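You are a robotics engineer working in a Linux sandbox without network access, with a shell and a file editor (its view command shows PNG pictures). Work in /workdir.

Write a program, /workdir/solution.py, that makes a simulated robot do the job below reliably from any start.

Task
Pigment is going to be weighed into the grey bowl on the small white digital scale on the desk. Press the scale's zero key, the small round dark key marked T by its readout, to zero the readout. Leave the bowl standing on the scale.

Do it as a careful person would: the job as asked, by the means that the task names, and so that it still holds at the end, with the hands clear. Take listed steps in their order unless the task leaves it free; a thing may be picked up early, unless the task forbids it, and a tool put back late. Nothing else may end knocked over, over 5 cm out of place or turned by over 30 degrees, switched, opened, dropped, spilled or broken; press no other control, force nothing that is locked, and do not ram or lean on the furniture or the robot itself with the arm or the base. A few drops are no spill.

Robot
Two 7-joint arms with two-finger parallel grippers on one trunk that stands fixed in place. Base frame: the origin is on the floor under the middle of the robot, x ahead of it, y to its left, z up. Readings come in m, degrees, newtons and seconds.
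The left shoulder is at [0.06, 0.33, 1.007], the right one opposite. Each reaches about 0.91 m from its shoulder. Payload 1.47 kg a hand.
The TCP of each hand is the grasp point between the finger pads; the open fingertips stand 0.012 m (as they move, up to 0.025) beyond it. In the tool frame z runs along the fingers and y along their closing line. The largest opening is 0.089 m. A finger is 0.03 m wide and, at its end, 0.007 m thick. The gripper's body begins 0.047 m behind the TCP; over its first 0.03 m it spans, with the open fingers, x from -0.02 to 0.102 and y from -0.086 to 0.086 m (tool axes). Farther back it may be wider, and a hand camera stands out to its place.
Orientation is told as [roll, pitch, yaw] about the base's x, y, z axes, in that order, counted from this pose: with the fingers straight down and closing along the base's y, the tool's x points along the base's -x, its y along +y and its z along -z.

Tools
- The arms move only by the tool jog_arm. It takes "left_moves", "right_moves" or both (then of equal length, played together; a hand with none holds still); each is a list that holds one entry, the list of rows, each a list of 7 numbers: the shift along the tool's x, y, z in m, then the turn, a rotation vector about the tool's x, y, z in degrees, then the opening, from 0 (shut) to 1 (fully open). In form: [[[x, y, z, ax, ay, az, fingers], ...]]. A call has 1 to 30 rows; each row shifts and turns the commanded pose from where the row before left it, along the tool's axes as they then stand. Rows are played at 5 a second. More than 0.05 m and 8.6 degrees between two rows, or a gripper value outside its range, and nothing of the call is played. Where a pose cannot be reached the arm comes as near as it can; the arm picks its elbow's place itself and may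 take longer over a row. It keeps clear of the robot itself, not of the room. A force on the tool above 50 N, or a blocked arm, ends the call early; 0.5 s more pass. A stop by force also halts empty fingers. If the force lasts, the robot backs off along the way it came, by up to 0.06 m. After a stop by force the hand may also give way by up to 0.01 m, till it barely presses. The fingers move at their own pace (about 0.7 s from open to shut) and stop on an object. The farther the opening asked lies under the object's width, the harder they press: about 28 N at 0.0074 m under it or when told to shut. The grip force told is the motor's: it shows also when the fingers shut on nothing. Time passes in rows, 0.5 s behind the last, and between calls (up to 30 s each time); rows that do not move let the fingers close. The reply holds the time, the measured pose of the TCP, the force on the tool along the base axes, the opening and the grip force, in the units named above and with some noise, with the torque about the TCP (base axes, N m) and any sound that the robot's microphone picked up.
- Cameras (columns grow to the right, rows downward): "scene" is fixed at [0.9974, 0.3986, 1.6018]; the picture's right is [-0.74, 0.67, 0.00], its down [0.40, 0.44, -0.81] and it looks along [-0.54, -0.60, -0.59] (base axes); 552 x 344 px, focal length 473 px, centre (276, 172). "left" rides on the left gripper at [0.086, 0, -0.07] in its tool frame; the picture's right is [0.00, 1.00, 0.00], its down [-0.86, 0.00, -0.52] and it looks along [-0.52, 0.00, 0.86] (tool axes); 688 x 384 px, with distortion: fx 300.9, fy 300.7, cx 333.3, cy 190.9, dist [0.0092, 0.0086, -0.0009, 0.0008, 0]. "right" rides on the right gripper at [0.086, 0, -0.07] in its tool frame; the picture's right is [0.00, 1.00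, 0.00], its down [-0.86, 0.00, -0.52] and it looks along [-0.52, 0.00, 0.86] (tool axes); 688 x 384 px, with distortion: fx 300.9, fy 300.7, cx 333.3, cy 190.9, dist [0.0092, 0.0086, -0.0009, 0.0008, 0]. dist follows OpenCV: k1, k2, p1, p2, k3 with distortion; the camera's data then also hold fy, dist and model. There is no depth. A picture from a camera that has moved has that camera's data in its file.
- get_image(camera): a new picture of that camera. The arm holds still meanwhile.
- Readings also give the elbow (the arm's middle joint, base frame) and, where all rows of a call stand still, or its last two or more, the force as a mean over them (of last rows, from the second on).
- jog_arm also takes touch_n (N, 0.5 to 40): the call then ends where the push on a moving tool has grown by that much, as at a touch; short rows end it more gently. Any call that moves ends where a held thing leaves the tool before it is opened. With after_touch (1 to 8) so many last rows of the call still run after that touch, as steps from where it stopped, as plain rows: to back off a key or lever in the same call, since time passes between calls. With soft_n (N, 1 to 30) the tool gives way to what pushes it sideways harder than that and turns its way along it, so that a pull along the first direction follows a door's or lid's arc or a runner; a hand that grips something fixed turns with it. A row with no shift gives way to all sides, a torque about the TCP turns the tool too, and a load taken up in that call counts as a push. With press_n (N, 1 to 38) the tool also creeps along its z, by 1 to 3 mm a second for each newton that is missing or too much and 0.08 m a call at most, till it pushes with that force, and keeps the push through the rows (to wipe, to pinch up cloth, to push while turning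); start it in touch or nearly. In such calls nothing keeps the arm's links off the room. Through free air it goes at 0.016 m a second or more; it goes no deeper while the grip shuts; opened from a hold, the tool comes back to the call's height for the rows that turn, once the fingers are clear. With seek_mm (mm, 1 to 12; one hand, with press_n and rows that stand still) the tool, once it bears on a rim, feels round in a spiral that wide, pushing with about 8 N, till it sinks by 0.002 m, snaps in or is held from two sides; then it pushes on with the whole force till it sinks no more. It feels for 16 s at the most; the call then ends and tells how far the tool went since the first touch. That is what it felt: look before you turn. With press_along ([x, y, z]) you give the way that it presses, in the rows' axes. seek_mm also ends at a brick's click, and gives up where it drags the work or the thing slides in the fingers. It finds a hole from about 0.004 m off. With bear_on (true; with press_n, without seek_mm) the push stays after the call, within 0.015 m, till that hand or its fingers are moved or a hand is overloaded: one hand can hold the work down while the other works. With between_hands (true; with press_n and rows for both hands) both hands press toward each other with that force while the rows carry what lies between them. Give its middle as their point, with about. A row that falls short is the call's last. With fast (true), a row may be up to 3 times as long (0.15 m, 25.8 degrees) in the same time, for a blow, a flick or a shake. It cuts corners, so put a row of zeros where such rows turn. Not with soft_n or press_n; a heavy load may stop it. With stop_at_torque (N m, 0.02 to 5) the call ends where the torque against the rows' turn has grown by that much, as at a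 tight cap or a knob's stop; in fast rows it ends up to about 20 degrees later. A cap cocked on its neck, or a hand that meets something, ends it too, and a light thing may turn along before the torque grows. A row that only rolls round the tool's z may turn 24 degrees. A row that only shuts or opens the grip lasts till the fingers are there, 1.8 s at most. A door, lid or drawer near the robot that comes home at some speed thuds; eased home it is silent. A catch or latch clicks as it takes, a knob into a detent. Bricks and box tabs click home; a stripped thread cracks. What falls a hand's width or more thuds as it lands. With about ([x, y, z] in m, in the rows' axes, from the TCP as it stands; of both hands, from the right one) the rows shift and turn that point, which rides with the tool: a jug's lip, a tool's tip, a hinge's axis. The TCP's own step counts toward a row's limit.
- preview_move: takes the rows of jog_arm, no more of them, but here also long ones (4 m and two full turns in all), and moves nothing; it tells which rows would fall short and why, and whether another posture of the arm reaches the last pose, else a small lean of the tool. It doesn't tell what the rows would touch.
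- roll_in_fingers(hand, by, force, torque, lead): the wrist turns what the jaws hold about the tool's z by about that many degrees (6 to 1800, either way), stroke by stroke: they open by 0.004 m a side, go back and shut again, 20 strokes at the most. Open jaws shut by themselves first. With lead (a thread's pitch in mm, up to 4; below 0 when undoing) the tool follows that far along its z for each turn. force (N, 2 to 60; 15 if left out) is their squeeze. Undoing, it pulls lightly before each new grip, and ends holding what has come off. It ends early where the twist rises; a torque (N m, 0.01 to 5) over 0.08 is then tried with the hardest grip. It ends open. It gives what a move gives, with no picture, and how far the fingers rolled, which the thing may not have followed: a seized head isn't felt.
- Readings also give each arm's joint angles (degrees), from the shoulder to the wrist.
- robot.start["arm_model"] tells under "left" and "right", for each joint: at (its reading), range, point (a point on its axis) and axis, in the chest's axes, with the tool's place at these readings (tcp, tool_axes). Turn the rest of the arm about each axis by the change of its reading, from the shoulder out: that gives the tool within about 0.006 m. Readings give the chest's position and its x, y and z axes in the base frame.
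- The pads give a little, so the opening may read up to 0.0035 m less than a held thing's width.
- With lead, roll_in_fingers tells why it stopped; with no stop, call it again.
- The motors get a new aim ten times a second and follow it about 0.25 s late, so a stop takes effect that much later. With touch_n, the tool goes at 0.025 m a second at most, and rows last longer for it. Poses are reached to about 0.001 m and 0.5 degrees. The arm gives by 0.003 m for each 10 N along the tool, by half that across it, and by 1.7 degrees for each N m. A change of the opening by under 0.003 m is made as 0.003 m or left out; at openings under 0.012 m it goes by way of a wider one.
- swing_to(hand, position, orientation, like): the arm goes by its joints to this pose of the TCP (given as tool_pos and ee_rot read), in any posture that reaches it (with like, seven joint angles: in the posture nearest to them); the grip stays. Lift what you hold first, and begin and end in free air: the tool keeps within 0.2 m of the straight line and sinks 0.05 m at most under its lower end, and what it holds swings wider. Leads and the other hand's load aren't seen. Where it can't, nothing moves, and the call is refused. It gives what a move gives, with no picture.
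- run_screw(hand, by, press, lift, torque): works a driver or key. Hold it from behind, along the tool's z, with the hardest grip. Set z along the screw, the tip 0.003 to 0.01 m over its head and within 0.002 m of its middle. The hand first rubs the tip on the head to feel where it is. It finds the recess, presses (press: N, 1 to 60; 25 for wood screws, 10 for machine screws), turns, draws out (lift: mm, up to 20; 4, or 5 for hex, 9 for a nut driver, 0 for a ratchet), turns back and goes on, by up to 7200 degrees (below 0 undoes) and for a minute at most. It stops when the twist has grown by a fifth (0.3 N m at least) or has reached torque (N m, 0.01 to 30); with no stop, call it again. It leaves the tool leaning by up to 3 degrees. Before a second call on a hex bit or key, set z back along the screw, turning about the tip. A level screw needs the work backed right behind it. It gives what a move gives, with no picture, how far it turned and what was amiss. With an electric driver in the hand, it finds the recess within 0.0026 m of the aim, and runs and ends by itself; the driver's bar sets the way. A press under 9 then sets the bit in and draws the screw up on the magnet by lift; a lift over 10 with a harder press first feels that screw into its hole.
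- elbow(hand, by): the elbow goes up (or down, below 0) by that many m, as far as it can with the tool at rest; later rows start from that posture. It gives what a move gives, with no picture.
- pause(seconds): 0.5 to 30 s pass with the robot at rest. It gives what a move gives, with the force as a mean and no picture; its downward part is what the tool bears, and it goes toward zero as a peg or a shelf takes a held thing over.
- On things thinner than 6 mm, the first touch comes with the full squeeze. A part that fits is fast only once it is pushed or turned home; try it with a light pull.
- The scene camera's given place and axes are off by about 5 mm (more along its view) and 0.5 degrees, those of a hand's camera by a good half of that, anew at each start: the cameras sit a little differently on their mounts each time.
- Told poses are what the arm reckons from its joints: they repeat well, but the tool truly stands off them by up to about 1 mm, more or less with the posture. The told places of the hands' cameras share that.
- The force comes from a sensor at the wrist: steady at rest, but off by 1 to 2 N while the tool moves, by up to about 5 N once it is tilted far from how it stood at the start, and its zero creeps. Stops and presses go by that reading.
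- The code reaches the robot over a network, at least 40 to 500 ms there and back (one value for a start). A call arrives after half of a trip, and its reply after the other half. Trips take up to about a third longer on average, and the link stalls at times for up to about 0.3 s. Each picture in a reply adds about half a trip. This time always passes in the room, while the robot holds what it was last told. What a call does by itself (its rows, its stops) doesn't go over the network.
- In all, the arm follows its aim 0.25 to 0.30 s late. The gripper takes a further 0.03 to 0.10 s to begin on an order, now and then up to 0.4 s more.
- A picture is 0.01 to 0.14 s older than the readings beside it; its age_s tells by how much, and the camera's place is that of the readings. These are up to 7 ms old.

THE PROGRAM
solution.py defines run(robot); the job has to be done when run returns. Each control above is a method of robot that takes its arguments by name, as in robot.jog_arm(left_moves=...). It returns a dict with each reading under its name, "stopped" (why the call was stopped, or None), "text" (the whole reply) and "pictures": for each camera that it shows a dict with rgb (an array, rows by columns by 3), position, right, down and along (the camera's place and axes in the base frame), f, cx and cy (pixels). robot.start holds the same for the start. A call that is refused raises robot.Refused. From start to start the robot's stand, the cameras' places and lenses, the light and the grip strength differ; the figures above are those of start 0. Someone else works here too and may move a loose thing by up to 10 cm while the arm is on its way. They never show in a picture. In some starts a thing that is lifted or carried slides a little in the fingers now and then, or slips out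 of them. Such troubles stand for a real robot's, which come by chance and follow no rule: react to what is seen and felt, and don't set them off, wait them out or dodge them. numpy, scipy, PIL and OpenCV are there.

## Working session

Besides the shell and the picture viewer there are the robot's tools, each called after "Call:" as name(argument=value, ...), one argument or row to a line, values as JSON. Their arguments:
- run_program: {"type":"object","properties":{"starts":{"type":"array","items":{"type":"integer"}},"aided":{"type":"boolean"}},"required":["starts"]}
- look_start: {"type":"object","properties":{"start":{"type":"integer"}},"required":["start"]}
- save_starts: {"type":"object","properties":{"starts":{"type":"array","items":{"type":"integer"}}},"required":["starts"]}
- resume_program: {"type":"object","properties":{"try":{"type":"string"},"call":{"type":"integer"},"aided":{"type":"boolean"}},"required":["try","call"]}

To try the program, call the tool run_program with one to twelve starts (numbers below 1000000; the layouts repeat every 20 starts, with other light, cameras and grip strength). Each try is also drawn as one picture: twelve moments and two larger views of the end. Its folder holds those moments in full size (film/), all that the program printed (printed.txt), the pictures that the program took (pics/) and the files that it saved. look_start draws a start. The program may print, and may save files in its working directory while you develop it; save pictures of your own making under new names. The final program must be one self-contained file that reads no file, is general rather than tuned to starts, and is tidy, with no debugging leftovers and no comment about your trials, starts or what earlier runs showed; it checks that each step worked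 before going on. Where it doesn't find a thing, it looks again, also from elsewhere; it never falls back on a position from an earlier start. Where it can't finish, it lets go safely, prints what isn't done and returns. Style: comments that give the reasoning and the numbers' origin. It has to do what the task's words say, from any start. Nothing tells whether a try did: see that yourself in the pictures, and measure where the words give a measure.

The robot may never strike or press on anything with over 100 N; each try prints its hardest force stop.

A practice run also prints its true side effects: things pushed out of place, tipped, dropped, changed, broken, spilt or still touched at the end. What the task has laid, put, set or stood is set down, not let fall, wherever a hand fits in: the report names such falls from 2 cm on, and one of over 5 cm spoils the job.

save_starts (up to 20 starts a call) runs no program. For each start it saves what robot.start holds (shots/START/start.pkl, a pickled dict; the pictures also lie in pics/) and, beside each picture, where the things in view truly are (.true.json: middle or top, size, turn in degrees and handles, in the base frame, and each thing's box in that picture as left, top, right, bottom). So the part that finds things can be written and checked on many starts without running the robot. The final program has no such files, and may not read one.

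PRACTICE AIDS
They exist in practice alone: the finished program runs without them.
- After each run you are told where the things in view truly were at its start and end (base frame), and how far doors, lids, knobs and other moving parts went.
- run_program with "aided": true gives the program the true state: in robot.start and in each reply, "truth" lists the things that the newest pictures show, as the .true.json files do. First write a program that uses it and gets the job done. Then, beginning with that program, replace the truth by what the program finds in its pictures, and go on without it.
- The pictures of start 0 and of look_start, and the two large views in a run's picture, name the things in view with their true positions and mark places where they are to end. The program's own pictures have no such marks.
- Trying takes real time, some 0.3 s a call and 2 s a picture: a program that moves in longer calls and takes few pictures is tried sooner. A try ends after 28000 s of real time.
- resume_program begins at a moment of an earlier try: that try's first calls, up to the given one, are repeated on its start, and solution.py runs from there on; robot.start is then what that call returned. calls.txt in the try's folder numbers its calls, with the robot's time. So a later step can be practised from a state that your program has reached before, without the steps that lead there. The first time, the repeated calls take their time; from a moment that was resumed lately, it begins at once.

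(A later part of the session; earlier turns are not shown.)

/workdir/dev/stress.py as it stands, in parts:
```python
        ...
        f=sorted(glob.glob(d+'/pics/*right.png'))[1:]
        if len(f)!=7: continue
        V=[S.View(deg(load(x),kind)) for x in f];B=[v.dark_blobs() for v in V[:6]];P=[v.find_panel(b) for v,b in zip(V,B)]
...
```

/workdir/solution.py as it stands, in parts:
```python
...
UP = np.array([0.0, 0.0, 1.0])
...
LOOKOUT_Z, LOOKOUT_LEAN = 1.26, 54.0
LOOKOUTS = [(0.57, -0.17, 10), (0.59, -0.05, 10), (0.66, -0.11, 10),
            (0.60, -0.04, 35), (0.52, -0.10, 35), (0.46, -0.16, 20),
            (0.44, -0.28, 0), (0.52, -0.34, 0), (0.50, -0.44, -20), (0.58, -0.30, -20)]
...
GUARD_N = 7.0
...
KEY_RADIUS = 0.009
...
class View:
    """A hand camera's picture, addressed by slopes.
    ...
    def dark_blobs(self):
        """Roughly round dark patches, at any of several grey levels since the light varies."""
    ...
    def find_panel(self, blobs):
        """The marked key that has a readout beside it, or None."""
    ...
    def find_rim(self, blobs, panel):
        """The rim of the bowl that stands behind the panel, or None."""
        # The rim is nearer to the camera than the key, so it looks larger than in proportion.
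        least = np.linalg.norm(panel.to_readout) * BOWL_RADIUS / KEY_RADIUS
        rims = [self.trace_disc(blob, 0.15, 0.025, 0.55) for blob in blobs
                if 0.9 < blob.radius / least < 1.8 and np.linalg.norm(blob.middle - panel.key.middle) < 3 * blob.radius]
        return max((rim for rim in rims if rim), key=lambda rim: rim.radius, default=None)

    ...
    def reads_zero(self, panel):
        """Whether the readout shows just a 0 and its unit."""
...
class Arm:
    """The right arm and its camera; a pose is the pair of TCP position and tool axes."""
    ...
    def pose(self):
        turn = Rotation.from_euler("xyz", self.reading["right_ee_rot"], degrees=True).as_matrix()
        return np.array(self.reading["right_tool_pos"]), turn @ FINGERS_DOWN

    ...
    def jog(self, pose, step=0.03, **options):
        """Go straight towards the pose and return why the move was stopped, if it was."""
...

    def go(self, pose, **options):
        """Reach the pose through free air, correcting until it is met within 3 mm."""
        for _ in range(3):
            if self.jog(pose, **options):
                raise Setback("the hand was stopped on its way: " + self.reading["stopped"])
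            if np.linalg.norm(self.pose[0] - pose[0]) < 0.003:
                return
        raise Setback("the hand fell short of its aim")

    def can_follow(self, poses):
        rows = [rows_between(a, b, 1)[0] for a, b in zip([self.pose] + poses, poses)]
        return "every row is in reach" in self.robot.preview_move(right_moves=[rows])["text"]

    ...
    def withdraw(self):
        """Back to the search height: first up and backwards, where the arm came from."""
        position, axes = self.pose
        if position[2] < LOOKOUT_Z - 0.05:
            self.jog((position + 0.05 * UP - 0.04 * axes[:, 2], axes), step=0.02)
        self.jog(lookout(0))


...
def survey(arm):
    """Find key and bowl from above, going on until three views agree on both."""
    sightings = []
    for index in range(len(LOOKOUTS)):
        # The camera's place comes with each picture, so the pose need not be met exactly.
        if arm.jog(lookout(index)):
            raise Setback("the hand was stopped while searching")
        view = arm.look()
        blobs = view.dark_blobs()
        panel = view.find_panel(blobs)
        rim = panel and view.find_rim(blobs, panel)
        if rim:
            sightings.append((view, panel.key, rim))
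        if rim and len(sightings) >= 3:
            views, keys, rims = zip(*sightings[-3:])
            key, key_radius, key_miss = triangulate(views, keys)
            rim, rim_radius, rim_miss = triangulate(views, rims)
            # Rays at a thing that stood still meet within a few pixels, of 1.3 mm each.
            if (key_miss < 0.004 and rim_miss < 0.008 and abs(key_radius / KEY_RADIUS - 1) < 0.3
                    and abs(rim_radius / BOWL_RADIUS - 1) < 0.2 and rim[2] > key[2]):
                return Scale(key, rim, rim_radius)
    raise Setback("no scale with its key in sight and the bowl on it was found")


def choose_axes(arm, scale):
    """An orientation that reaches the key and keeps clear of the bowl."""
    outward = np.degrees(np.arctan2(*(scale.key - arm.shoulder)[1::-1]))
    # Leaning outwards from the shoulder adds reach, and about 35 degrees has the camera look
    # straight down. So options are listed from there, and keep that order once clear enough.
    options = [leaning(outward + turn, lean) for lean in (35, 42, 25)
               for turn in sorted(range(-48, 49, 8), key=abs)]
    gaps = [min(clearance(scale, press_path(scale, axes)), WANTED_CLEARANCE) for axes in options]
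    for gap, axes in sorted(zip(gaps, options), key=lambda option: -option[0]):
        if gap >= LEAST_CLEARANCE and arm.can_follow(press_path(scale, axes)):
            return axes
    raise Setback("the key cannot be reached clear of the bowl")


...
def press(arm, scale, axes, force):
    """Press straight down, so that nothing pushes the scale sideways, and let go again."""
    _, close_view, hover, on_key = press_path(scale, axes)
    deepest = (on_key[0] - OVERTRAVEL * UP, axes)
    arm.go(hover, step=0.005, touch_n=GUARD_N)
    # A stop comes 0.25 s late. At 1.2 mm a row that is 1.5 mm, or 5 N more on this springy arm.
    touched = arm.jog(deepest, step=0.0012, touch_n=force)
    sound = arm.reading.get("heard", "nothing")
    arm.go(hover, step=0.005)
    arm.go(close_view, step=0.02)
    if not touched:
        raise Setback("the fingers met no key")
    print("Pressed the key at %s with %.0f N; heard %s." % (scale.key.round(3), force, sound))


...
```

```bash
cd /workdir; python3 - <<'E'
import glob,json,cv2,numpy as np,solution as S
def load(f):
    p=json.load(open(f[:-4]+'.json'));p['rgb']=cv2.imread(f)[:,:,::-1].copy();return p
tiles=[]
for d in sorted(glob.glob('runs/008_*')):
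    f=sorted(glob.glob(d+'/pics/*right.png'))[1:]
    o=[]
    for x in f:
        v=S.View(load(x));b=v.dark_blobs();p=v.find_panel(b);r=p and v.find_rim(b,p)
        o.append('%.2f:%d%d%d'%(v.eye[2],bool(p),bool(r),bool(p and v.reads_zero(p))))
    print(d,o)
    t=cv2.resize(cv2.imread(f[-2])[:300,200:600],(300,225));cv2.putText(t,d[-2:],(5,215),0,0.7,(0,0,255),2);tiles.append(t)
cv2.imwrite('dev/m.png',np.vstack([np.hstack(tiles[i:i+4]) for i in range(0,12,4)]))
E
tr '\n' ';' < runs/008_start29/calls.txt
```

```text
runs/008_start29 ['1.37:110', '1.37:110', '1.37:000', '1.37:110', '1.17:100', '1.15:100', '1.15:101', '1.37:111']
runs/008_start30 ['1.37:110', '1.37:110', '1.37:000', '1.37:110', '1.17:100', '1.15:100', '1.15:101', '1.37:111']
runs/008_start31 ['1.37:110', '1.37:110', '1.37:110', '1.16:100', '1.14:100', '1.14:101', '1.37:110']
runs/008_start32 ['1.37:110', '1.37:110', '1.37:110', '1.17:100', '1.15:100', '1.15:101', '1.37:111']
runs/008_start33 ['1.37:110', '1.37:110', '1.37:000', '1.37:110', '1.18:100', '1.16:100', '1.15:101', '1.37:111']
runs/008_start34 ['1.37:110', '1.37:110', '1.37:110', '1.16:100', '1.14:100', '1.14:101', '1.37:110']
runs/008_start35 ['1.37:110', '1.37:110', '1.37:000', '1.37:110', '1.16:100', '1.14:100', '1.15:101', '1.37:110']
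runs/008_start36 ['1.37:110', '1.37:110', '1.37:000', '1.37:110', '1.18:100', '1.16:100', '1.16:101', '1.37:111']
runs/008_start37 ['1.37:110', '1.37:110', '1.37:110', '1.16:100', '1.14:100', '1.14:101', '1.37:111']
runs/008_start38 ['1.37:110', '1.37:110', '1.37:000', '1.37:110', '1.17:100', '1.15:100', '1.15:101', '1.37:111']
runs/008_start39 ['1.37:110', '1.37:110', '1.37:110', '1.16:100', '1.15:100', '1.15:101', '1.37:111']
runs/008_start40 ['1.37:110', '1.37:110', '1.37:000', '1.37:110', '1.17:100', '1.15:100', '1.15:101', '1.37:111']
1 4.0 s swing_to;2 5.6 s jog_arm;3 7.0 s pause;4 7.3 s get_image;5 9.6 s jog_arm;6 10.9 s pause;7 11.2 s get_image;8 13.4 s jog_arm;9 14.8 s pause;10 15.2 s get_image;11 17.1 s jog_arm;12 18.5 s pause;13 18.8 s get_image;14 19.5 s preview_move;15 22.1 s jog_arm;16 23.5 s pause;17 23.8 s get_image;18 26.4 s jog_arm;19 27.8 s pause;20 28.2 s get_image;21 33.0 s jog_arm;22 37.7 s jog_arm;23 39.3 s jog_arm;24 41.0 s jog_arm;25 42.1 s jog_arm;26 44.4 s pause;27 45.8 s pause;28 46.1 s get_image;29 48.4 s jog_arm;30 51.4 s jog_arm;31 52.8 s pause;32 53.1 s get_image;
```

View /workdir/dev/m.png

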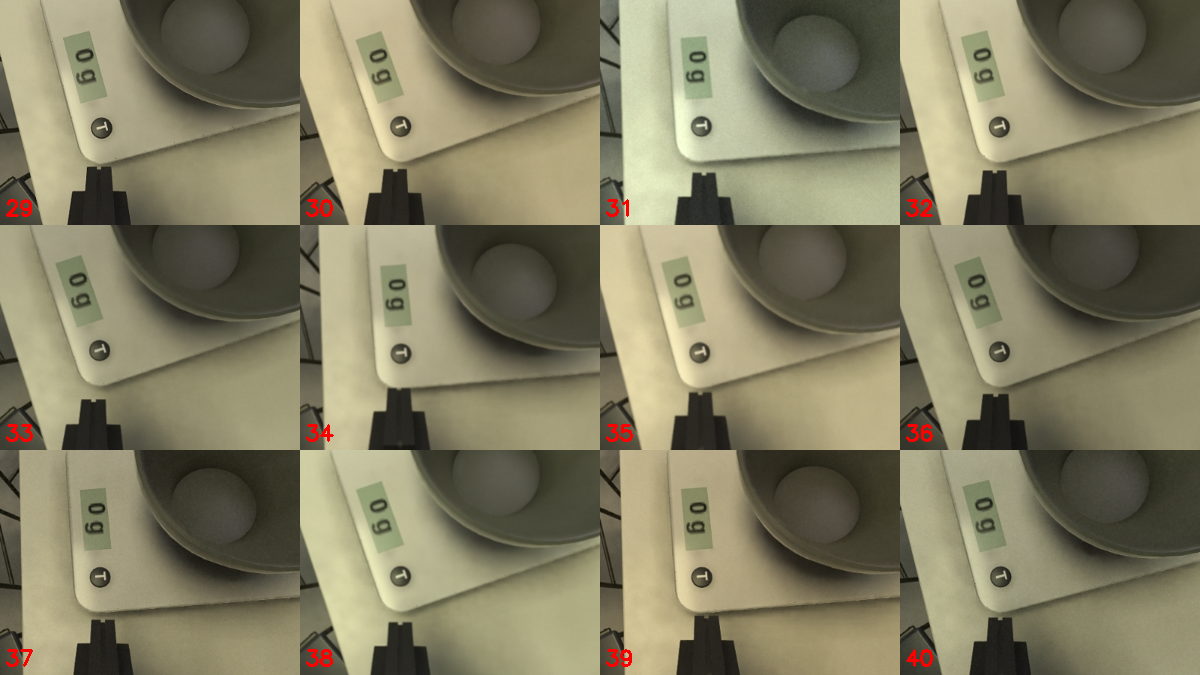

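View /workdir/runs/008_start31/film.png

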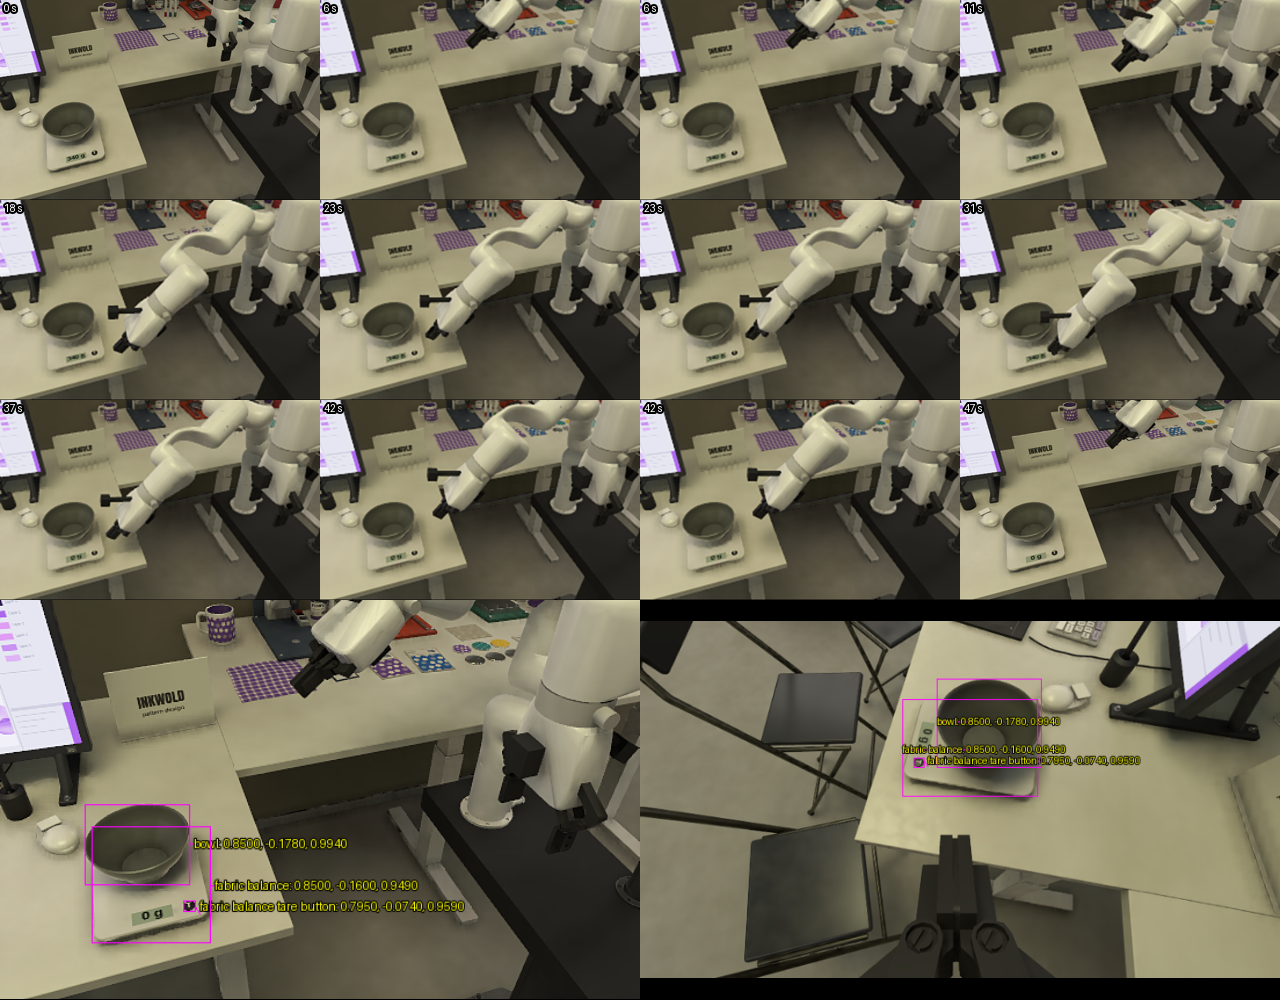

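```bash
cd /workdir; python3 - <<'E'
import glob,cv2,numpy as np
cv2.imwrite('dev/m.png',np.hstack([cv2.imread(sorted(glob.glob(f'runs/008_start{n}/pics/*right.png'))[3]) for n in (29,30)]))
E
sed -i "s/        if len(f)!=7: continue/        if len(f)==8: del f[2]/" dev/stress.py; python3 dev/stress.py 'runs/008_*'
```

```text
none {'n': 12, 'farpanel': 36, 'rim': 36, 'nearpanel': 36, 'zero': 12, 'falsezero': 0, 'miss': 1.7, 'rimmiss': 1.6, 'shows': 24, 'showsmoved': 1}
blur {'n': 12, 'farpanel': 35, 'rim': 35, 'nearpanel': 36, 'zero': 12, 'falsezero': 0, 'miss': 1.6, 'rimmiss': 1.5, 'shows': 22, 'showsmoved': 0}
blur+noise {'n': 12, 'farpanel': 35, 'rim': 35, 'nearpanel': 36, 'zero': 12, 'falsezero': 0, 'miss': 1.6, 'rimmiss': 1.6, 'shows': 22, 'showsmoved': 4}
noise {'n': 12, 'farpanel': 36, 'rim': 36, 'nearpanel': 36, 'zero': 12, 'falsezero': 0, 'miss': 1.7, 'rimmiss': 1.6, 'shows': 24, 'showsmoved': 2}
dark {'n': 12, 'farpanel': 36, 'rim': 36, 'nearpanel': 36, 'zero': 12, 'falsezero': 0, 'miss': 1.6, 'rimmiss': 1.6, 'shows': 24, 'showsmoved': 1}
bright {'n': 12, 'farpanel': 34, 'rim': 34, 'nearpanel': 35, 'zero': 12, 'falsezero': 0, 'miss': 1.7, 'rimmiss': 1.6, 'shows': 22, 'showsmoved': 1}
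red {'n': 12, 'farpanel': 36, 'rim': 36, 'nearpanel': 36, 'zero': 12, 'falsezero': 0, 'miss': 1.7, 'rimmiss': 1.5, 'shows': 24, 'showsmoved': 1}
blue {'n': 12, 'farpanel': 36, 'rim': 36, 'nearpanel': 36, 'zero': 12, 'falsezero': 0, 'miss': 1.7, 'rimmiss': 1.6, 'shows': 24, 'showsmoved': 1}
flat {'n': 12, 'farpanel': 35, 'rim': 35, 'nearpanel': 36, 'zero': 12, 'falsezero': 0, 'miss': 1.7, 'rimmiss': 1.6, 'shows': 22, 'showsmoved': 0}
```

View /workdir/dev/m.png

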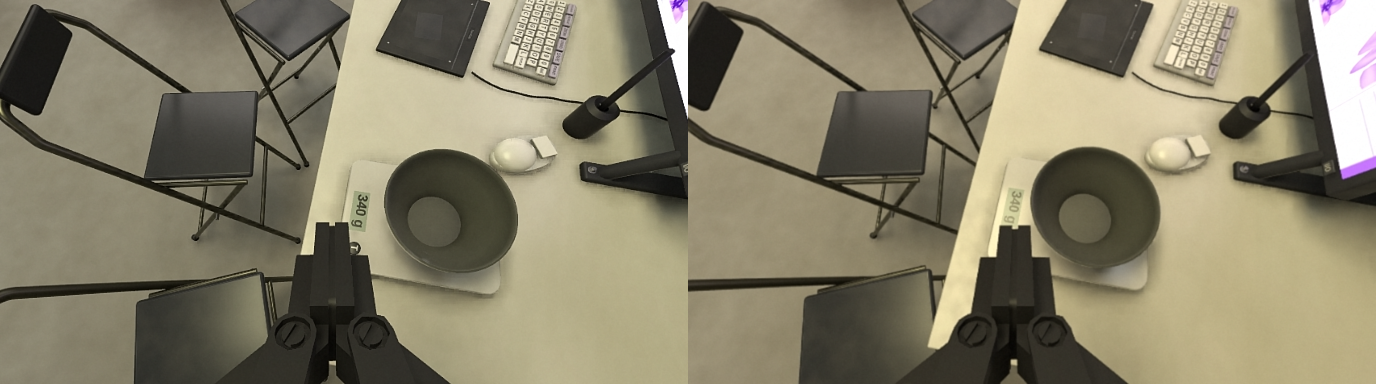

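```bash
cd /workdir; sed -i 's/(0.59, -0.05, 10), (0.66, -0.11, 10),/(0.59, -0.05, 10), (0.54, -0.10, 10),/' solution.py; cp solution.py dev/final.py; cat >> solution.py <<'E'


_run, _find, _press = run, View.find_panel, press
_n = dict(look=0, press=0)
def _blind(self, blobs):
    _n['look'] += 1
    p = _find(self, blobs)
    if _n['look'] <= len(LOOKOUTS):
        print('T look', _n['look'], self.eye.round(2), bool(p), bool(p and self.find_rim(blobs, p)))
        return None
    return p
def _miss(arm, scale, axes, force):
    _n['press'] += 1
    if _n['press'] == 1:
        return _press(arm, scale._replace(key=scale.key + 0.04 * UP), axes, force)
    if _n['press'] == 2:
        return _press(arm, scale._replace(key=scale.key + [0.025, 0, 0]), axes, force)
    return _press(arm, scale, axes, force)
View.find_panel, press = _blind, _miss
class _R:
    def __init__(s, r): s.r = r
    def __getattr__(s, k): return getattr(s.r, k)
    def swing_to(s, **k): return s.r.swing_to(**dict(k, position=[3, 0, 1]))
def run(robot):
    _run(_R(robot))
E
```

```text
(no output)
```

Call:
run_program(
  starts=[43,45],
)

```text
start 43: the program ran to its end; ended at 157 s after 117 calls; force stops 0; side effects: none; picture: runs/009_start43/film.png
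truly, at the start (base frame, m): fabric balance tare button middle [0.745, -0.124, 0.959], slid to -0.0 (shut 0.0, open 0.002); bowl middle [0.8, -0.228, 0.994], turned 180.0 degrees
truly, at the end (base frame, m): fabric balance tare button middle [0.745, -0.124, 0.959], slid to -0.0 (shut 0.0, open 0.002); bowl middle [0.8, -0.228, 0.994], turned 180.0 degrees; fabric balance middle [0.8, -0.21, 0.949], turned 180.0 degrees
truly, parts that move: fabric balance tare button slides from 0 (shut) to 2 (open) mm: -0 at the start, -0 to 1.4 on the way, -0 at the end; design computer power key slides from 0 (shut) to 2 (open) mm: -0 at the start, -0 to -0 on the way, -0 at the end; white mouse button slides from 0 (shut) to 2 (open) mm: -0 at the start, -0 to -0 on the way, -0 at the end
T look 1 [ 0.56 -0.17  1.37] True True
T look 2 [ 0.58 -0.05  1.37] True True
T look 3 [ 0.53 -0.1   1.37] True True
T look 4 [ 0.59 -0.04  1.37] True True
T look 5 [ 0.52 -0.1   1.37] True True
T look 6 [ 0.46 -0.16  1.37] True True
T look 7 [ 0.44 -0.28  1.37] True True
T look 8 [ 0.51 -0.34  1.37] False False
T look 9 [ 0.5  -0.44  1.37] False False
T look 10 [ 0.58 -0.3   1.37] False False
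Setback: no scale with its key in sight and the bowl on it was found.
Setback: the fingers met no key.
Pressed the key at [ 0.77  -0.124  0.954] with 5 N; heard nothing.
The readout does not show zero.
Pressed the key at [ 0.745 -0.124  0.955] with 15 N; heard click.
Done: the readout shows zero, the bowl stands on the scale and the hands are clear.

start 45: the program ran to its end; ended at 155 s after 131 calls; force stops 0; side effects: none; picture: runs/009_start45/film.png
truly, at the start (base frame, m): fabric balance tare button middle [0.795, -0.074, 0.959], slid to -0.0 (shut 0.0, open 0.002); bowl middle [0.85, -0.178, 0.994], turned 180.0 degrees
truly, at the end (base frame, m): fabric balance tare button middle [0.795, -0.074, 0.959], slid to -0.0 (shut 0.0, open 0.002); bowl middle [0.85, -0.178, 0.994], turned 180.0 degrees; fabric balance middle [0.85, -0.16, 0.949], turned 180.0 degrees
truly, parts that move: fabric balance tare button slides from 0 (shut) to 2 (open) mm: -0 at the start, -0 to 1.1 on the way, -0 at the end
T look 1 [ 0.56 -0.17  1.37] True True
T look 2 [ 0.59 -0.05  1.37] True True
T look 3 [ 0.53 -0.1   1.37] True True
T look 4 [ 0.6  -0.04  1.37] True True
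T look 5 [ 0.52 -0.1   1.37] True True
T look 6 [ 0.46 -0.16  1.37] True True
T look 7 [ 0.44 -0.28  1.37] True True
T look 8 [ 0.51 -0.34  1.37] False False
T look 9 [ 0.49 -0.44  1.37] False False
T look 10 [ 0.57 -0.3   1.37] False False
Setback: no scale with its key in sight and the bowl on it was found.
Setback: the fingers met no key.
Pressed the key at [ 0.819 -0.072  0.954] with 5 N; heard nothing.
Setback: the hand fell short of its aim.
Setback: the hand fell short of its aim.
Pressed the key at [ 0.795 -0.073  0.953] with 5 N; heard click.
Done: the readout shows zero, the bowl stands on the scale and the hands are clear.
```

```bash
cd /workdir; sed -n 72,131p runs/009_start45/calls.txt | tr '\n' ';'; cat >> solution.py <<'E'
_jog, _axes = Arm.jog, choose_axes
def _tj(self, pose, step=0.03, **o):
    r = _jog(self, pose, step, **o)
    e = self.pose[0] - pose[0]
    if np.linalg.norm(e) > 0.003 and not r:
        print('T short', pose[0].round(3), (e * 1e3).round(1), self.reading['right_ee_rot'], self.reading['right_joint angles'], self.reading['text'].split(']]')[-1].strip()[:200])
    return r
Arm.jog = _tj
E
```

```text
72 82.7 s get_image;73 86.9 s jog_arm;74 90.4 s jog_arm;75 91.6 s jog_arm;76 93.0 s jog_arm;77 94.0 s jog_arm;78 96.0 s pause;79 97.1 s pause;80 97.1 s get_image;81 98.6 s jog_arm;82 99.4 s jog_arm;83 100.2 s jog_arm;84 101.0 s jog_arm;85 104.0 s jog_arm;86 104.9 s jog_arm;87 105.9 s pause;88 106.0 s get_image;89 107.8 s jog_arm;90 108.9 s pause;91 108.9 s get_image;92 110.3 s jog_arm;93 111.4 s pause;94 111.4 s get_image;95 111.7 s preview_move;96 114.7 s jog_arm;97 115.7 s jog_arm;98 116.5 s jog_arm;99 118.1 s jog_arm;100 123.0 s jog_arm;101 123.8 s jog_arm;102 124.8 s pause;103 124.9 s get_image;104 126.8 s jog_arm;105 127.9 s pause;106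 127.9 s get_image;107 129.4 s jog_arm;108 130.4 s pause;109 130.5 s get_image;110 130.7 s preview_move;111 130.8 s preview_move;112 130.8 s preview_move;113 133.6 s jog_arm;114 134.6 s pause;115 134.7 s get_image;116 136.1 s jog_arm;117 137.1 s pause;118 137.2 s get_image;119 140.8 s jog_arm;120 143.9 s jog_arm;121 144.9 s jog_arm;122 146.3 s jog_arm;123 147.1 s jog_arm;124 149.1 s pause;125 150.2 s pause;126 150.2 s get_image;127 152.1 s jog_arm;128 154.3 s jog_arm;129 155.4 s pause;130 155.4 s get_image;
```

Call:
run_program(
  starts=[45],
)

```text
start 45: the program ran to its end; ended at 175 s after 146 calls; force stops 0; side effects: none; picture: runs/010_start45/film.png
truly, at the start (base frame, m): fabric balance tare button middle [0.795, -0.074, 0.959], slid to -0.0 (shut 0.0, open 0.002); bowl middle [0.85, -0.178, 0.994], turned 180.0 degrees
truly, at the end (base frame, m): fabric balance tare button middle [0.795, -0.074, 0.959], slid to -0.0 (shut 0.0, open 0.002); bowl middle [0.85, -0.178, 0.994], turned 180.0 degrees; fabric balance middle [0.85, -0.16, 0.949], turned 180.0 degrees
truly, parts that move: fabric balance tare button slides from 0 (shut) to 2 (open) mm: -0 at the start, -0 to 1.1 on the way, -0 at the end
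T look 1 [ 0.56 -0.17  1.37] True True
T look 2 [ 0.59 -0.05  1.37] True True
T look 3 [ 0.53 -0.1   1.37] True True
T look 4 [ 0.6  -0.04  1.37] True True
T look 5 [ 0.52 -0.1   1.37] True True
T look 6 [ 0.46 -0.16  1.37] True True
T look 7 [ 0.43 -0.28  1.37] True True
T look 8 [ 0.51 -0.34  1.37] False False
T look 9 [ 0.49 -0.44  1.37] False False
T look 10 [ 0.57 -0.3   1.37] False False
Setback: no scale with its key in sight and the bowl on it was found.
T short [0.751 0.017 1.052] [-2.9 -1.7 -1.6] [0.1, 35.3, 159.5] [34.7, 60.8, 1.2, 21.3, -30.3, 77.8, 56.7] 
T short [0.751 0.017 1.052] [-2.8 -1.2 -1.5] [0.0, 35.3, 159.5] [34.6, 60.7, 1.3, 21.5, -30.4, 77.7, 56.8] 
T short [0.751 0.017 1.052] [-2.9 -1.1 -0.9] [0.0, 35.3, 159.5] [34.7, 60.4, 1.0, 22.0, -30.1, 77.5, 56.8] 
Setback: the hand fell short of its aim.
T short [0.727 0.024 1.134] [ 19.1  -9.1 -74.8] [-0.4, 35.1, 159.3] [37.9, 57.2, -12.6, 27.2, -17.5, 74.8, 55.1] 
Setback: the fingers met no key.
T short [0.751 0.017 1.051] [-3.5 -1.6 -0.8] [-0.1, 34.8, 159.5] [35.6, 60.8, -4.5, 21.3, -24.3, 77.5, 55.6] 
T short [0.751 0.017 1.051] [-3.9 -1.4  0.5] [-0.2, 34.9, 159.4] [36.3, 59.1, -7.0, 24.2, -22.3, 76.1, 55.7] 
T short [0.751 0.017 1.051] [-3.1 -2.  -0.2] [-0.2, 34.9, 159.4] [36.1, 60.0, -7.0, 22.7, -22.2, 76.6, 55.4] 
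Setback: the hand fell short of its aim.
T short [0.727 0.023 1.134] [ 17.6  -7.  -74.2] [-0.3, 35.0, 159.4] [36.4, 59.3, -7.2, 22.7, -22.0, 77.2, 55.3] 
Pressed the key at [ 0.819 -0.072  0.953] with 5 N; heard nothing.
T short [0.752 0.019 1.056] [-1.7 -8.9 -2.5] [0.0, 35.1, 159.1] [36.3, 60.5, -10.3, 21.7, -19.2, 77.0, 54.6] 
T short [0.752 0.019 1.056] [-2.6 -7.9 -3.5] [0.1, 35.0, 159.2] [36.3, 61.3, -10.4, 20.4, -19.0, 77.6, 54.5] 
T short [0.752 0.019 1.056] [-2.8 -6.4 -3.1] [-0.1, 35.1, 159.2] [36.6, 60.7, -10.6, 21.5, -19.0, 77.1, 54.7] 
Setback: the hand fell short of its aim.
T short [0.728 0.021 1.135] [ 15.8  -8.  -66.2] [-0.1, 35.2, 159.7] [38.1, 58.2, -15.2, 23.9, -14.8, 76.9, 53.3] 
Pressed the key at [ 0.794 -0.072  0.953] with 5 N; heard click.
Done: the readout shows zero, the bowl stands on the scale and the hands are clear.
```

```bash
cd /workdir; python3 - <<'E'
full=open('solution.py').read()
s=open('dev/final.py').read()
tail=full[len(s):]
def rep(a,b):
    global s
    assert s.count(a)==1,a
    s=s.replace(a,b)
rep('''    def go(self, pose, **options):
        """Reach the pose through free air, correcting until it is met within 3 mm."""''','''    def go(self, pose, within=0.015, **options):
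        """Reach the pose through free air. Roughly will do for a view: the picture tells its own place."""''')
rep("np.linalg.norm(self.pose[0] - pose[0]) < 0.003","np.linalg.norm(self.pose[0] - pose[0]) < within")
rep('''    arm.go(hover, step=0.005, touch_n=GUARD_N)''','''    arm.go(hover, within=KEY_RADIUS / 3, step=0.005, touch_n=GUARD_N)''')
rep('''    def can_follow(self, poses):
''','''    def outward(self, position):
        """Unit vector from the shoulder to the position."""
        return (position - self.shoulder) / np.linalg.norm(position - self.shoulder)

    def can_follow(self, poses):
        """Whether the poses are in reach with 0.02 to spare, as a stretched arm is inexact."""
        poses = [(position + 0.02 * self.outward(position), axes) for position, axes in poses]
''')
rep('''        """Back to the search height: first up and backwards, where the arm came from."""''','''        """Back to the search pose, first up and towards the shoulder, which is always in reach."""''')
rep("self.jog((position + 0.05 * UP - 0.04 * axes[:, 2], axes), step=0.02)","self.jog((position + 0.05 * (UP - self.outward(position)), axes), step=0.02)")
rep('''    outward = np.degrees(np.arctan2(*(scale.key - arm.shoulder)[1::-1]))
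''','''    x, y, _ = arm.outward(scale.key)
    outward = np.degrees(np.arctan2(y, x))
''')
rep('''        # The camera's place comes with each picture, so the pose need not be met exactly.
        if arm.jog''','''        if arm.jog''')
open('dev/final.py','w').write(s)
open('solution.py','w').write(s+tail)
E
```

```text
(no output)
```

Call:
run_program(
  starts=[45,48],
)

```text
start 45: the program ran to its end; ended at 148 s after 123 calls; force stops 0; side effects: none; picture: runs/011_start45/film.png
truly, at the start (base frame, m): fabric balance tare button middle [0.795, -0.074, 0.959], slid to -0.0 (shut 0.0, open 0.002); bowl middle [0.85, -0.178, 0.994], turned 180.0 degrees
truly, at the end (base frame, m): fabric balance tare button middle [0.795, -0.074, 0.959], slid to -0.0 (shut 0.0, open 0.002); bowl middle [0.85, -0.178, 0.994], turned 180.0 degrees; fabric balance middle [0.85, -0.16, 0.949], turned 180.0 degrees
truly, parts that move: fabric balance tare button slides from 0 (shut) to 2 (open) mm: -0 at the start, -0 to 1.4 on the way, -0 at the end
T look 1 [ 0.56 -0.17  1.37] True True
T look 2 [ 0.59 -0.05  1.37] True True
T look 3 [ 0.53 -0.1   1.37] True True
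T look 4 [ 0.6  -0.04  1.37] True True
T look 5 [ 0.52 -0.1   1.37] True True
T look 6 [ 0.45 -0.16  1.37] True True
T look 7 [ 0.43 -0.28  1.37] True True
T look 8 [ 0.52 -0.34  1.37] False False
T look 9 [ 0.49 -0.44  1.37] False False
T look 10 [ 0.58 -0.3   1.37] False False
Setback: no scale with its key in sight and the bowl on it was found.
Setback: the fingers met no key.
Pressed the key at [ 0.82  -0.073  0.952] with 5 N; heard nothing.
The readout does not show zero.
Pressed the key at [ 0.794 -0.073  0.953] with 15 N; heard click.
Done: the readout shows zero, the bowl stands on the scale and the hands are clear.

start 48: the program ran to its end; ended at 154 s after 123 calls; force stops 0; side effects: none; picture: runs/011_start48/film.png
truly, at the start (base frame, m): fabric balance tare button middle [0.795, -0.074, 0.959], slid to -0.0 (shut 0.0, open 0.002); bowl middle [0.85, -0.178, 0.994], turned 180.0 degrees
truly, at the end (base frame, m): fabric balance tare button middle [0.795, -0.074, 0.959], slid to -0.0 (shut 0.0, open 0.002); bowl middle [0.85, -0.178, 0.994], turned 180.0 degrees; fabric balance middle [0.85, -0.16, 0.949], turned 180.0 degrees
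truly, parts that move: fabric balance tare button slides from 0 (shut) to 2 (open) mm: -0 at the start, -0 to 1.1 on the way, -0 at the end; white mouse button slides from 0 (shut) to 2 (open) mm: -0 at the start, -0 to -0 on the way, -0 at the end; design computer power key slides from 0 (shut) to 2 (open) mm: -0 at the start, -0 to -0 on the way, -0 at the end
T look 1 [ 0.56 -0.17  1.37] True True
T look 2 [ 0.58 -0.05  1.37] True True
T look 3 [ 0.53 -0.1   1.37] True True
T look 4 [ 0.59 -0.05  1.37] True True
T look 5 [ 0.52 -0.1   1.37] True True
T look 6 [ 0.45 -0.16  1.37] True True
T look 7 [ 0.43 -0.28  1.37] True True
T look 8 [ 0.51 -0.34  1.37] False False
T look 9 [ 0.49 -0.44  1.37] False False
T look 10 [ 0.57 -0.3   1.37] False False
Setback: no scale with its key in sight and the bowl on it was found.
Setback: the fingers met no key.
Pressed the key at [ 0.819 -0.073  0.961] with 5 N; heard nothing.
The readout does not show zero.
Pressed the key at [ 0.794 -0.073  0.961] with 15 N; heard click.
Done: the readout shows zero, the bowl stands on the scale and the hands are clear.
```

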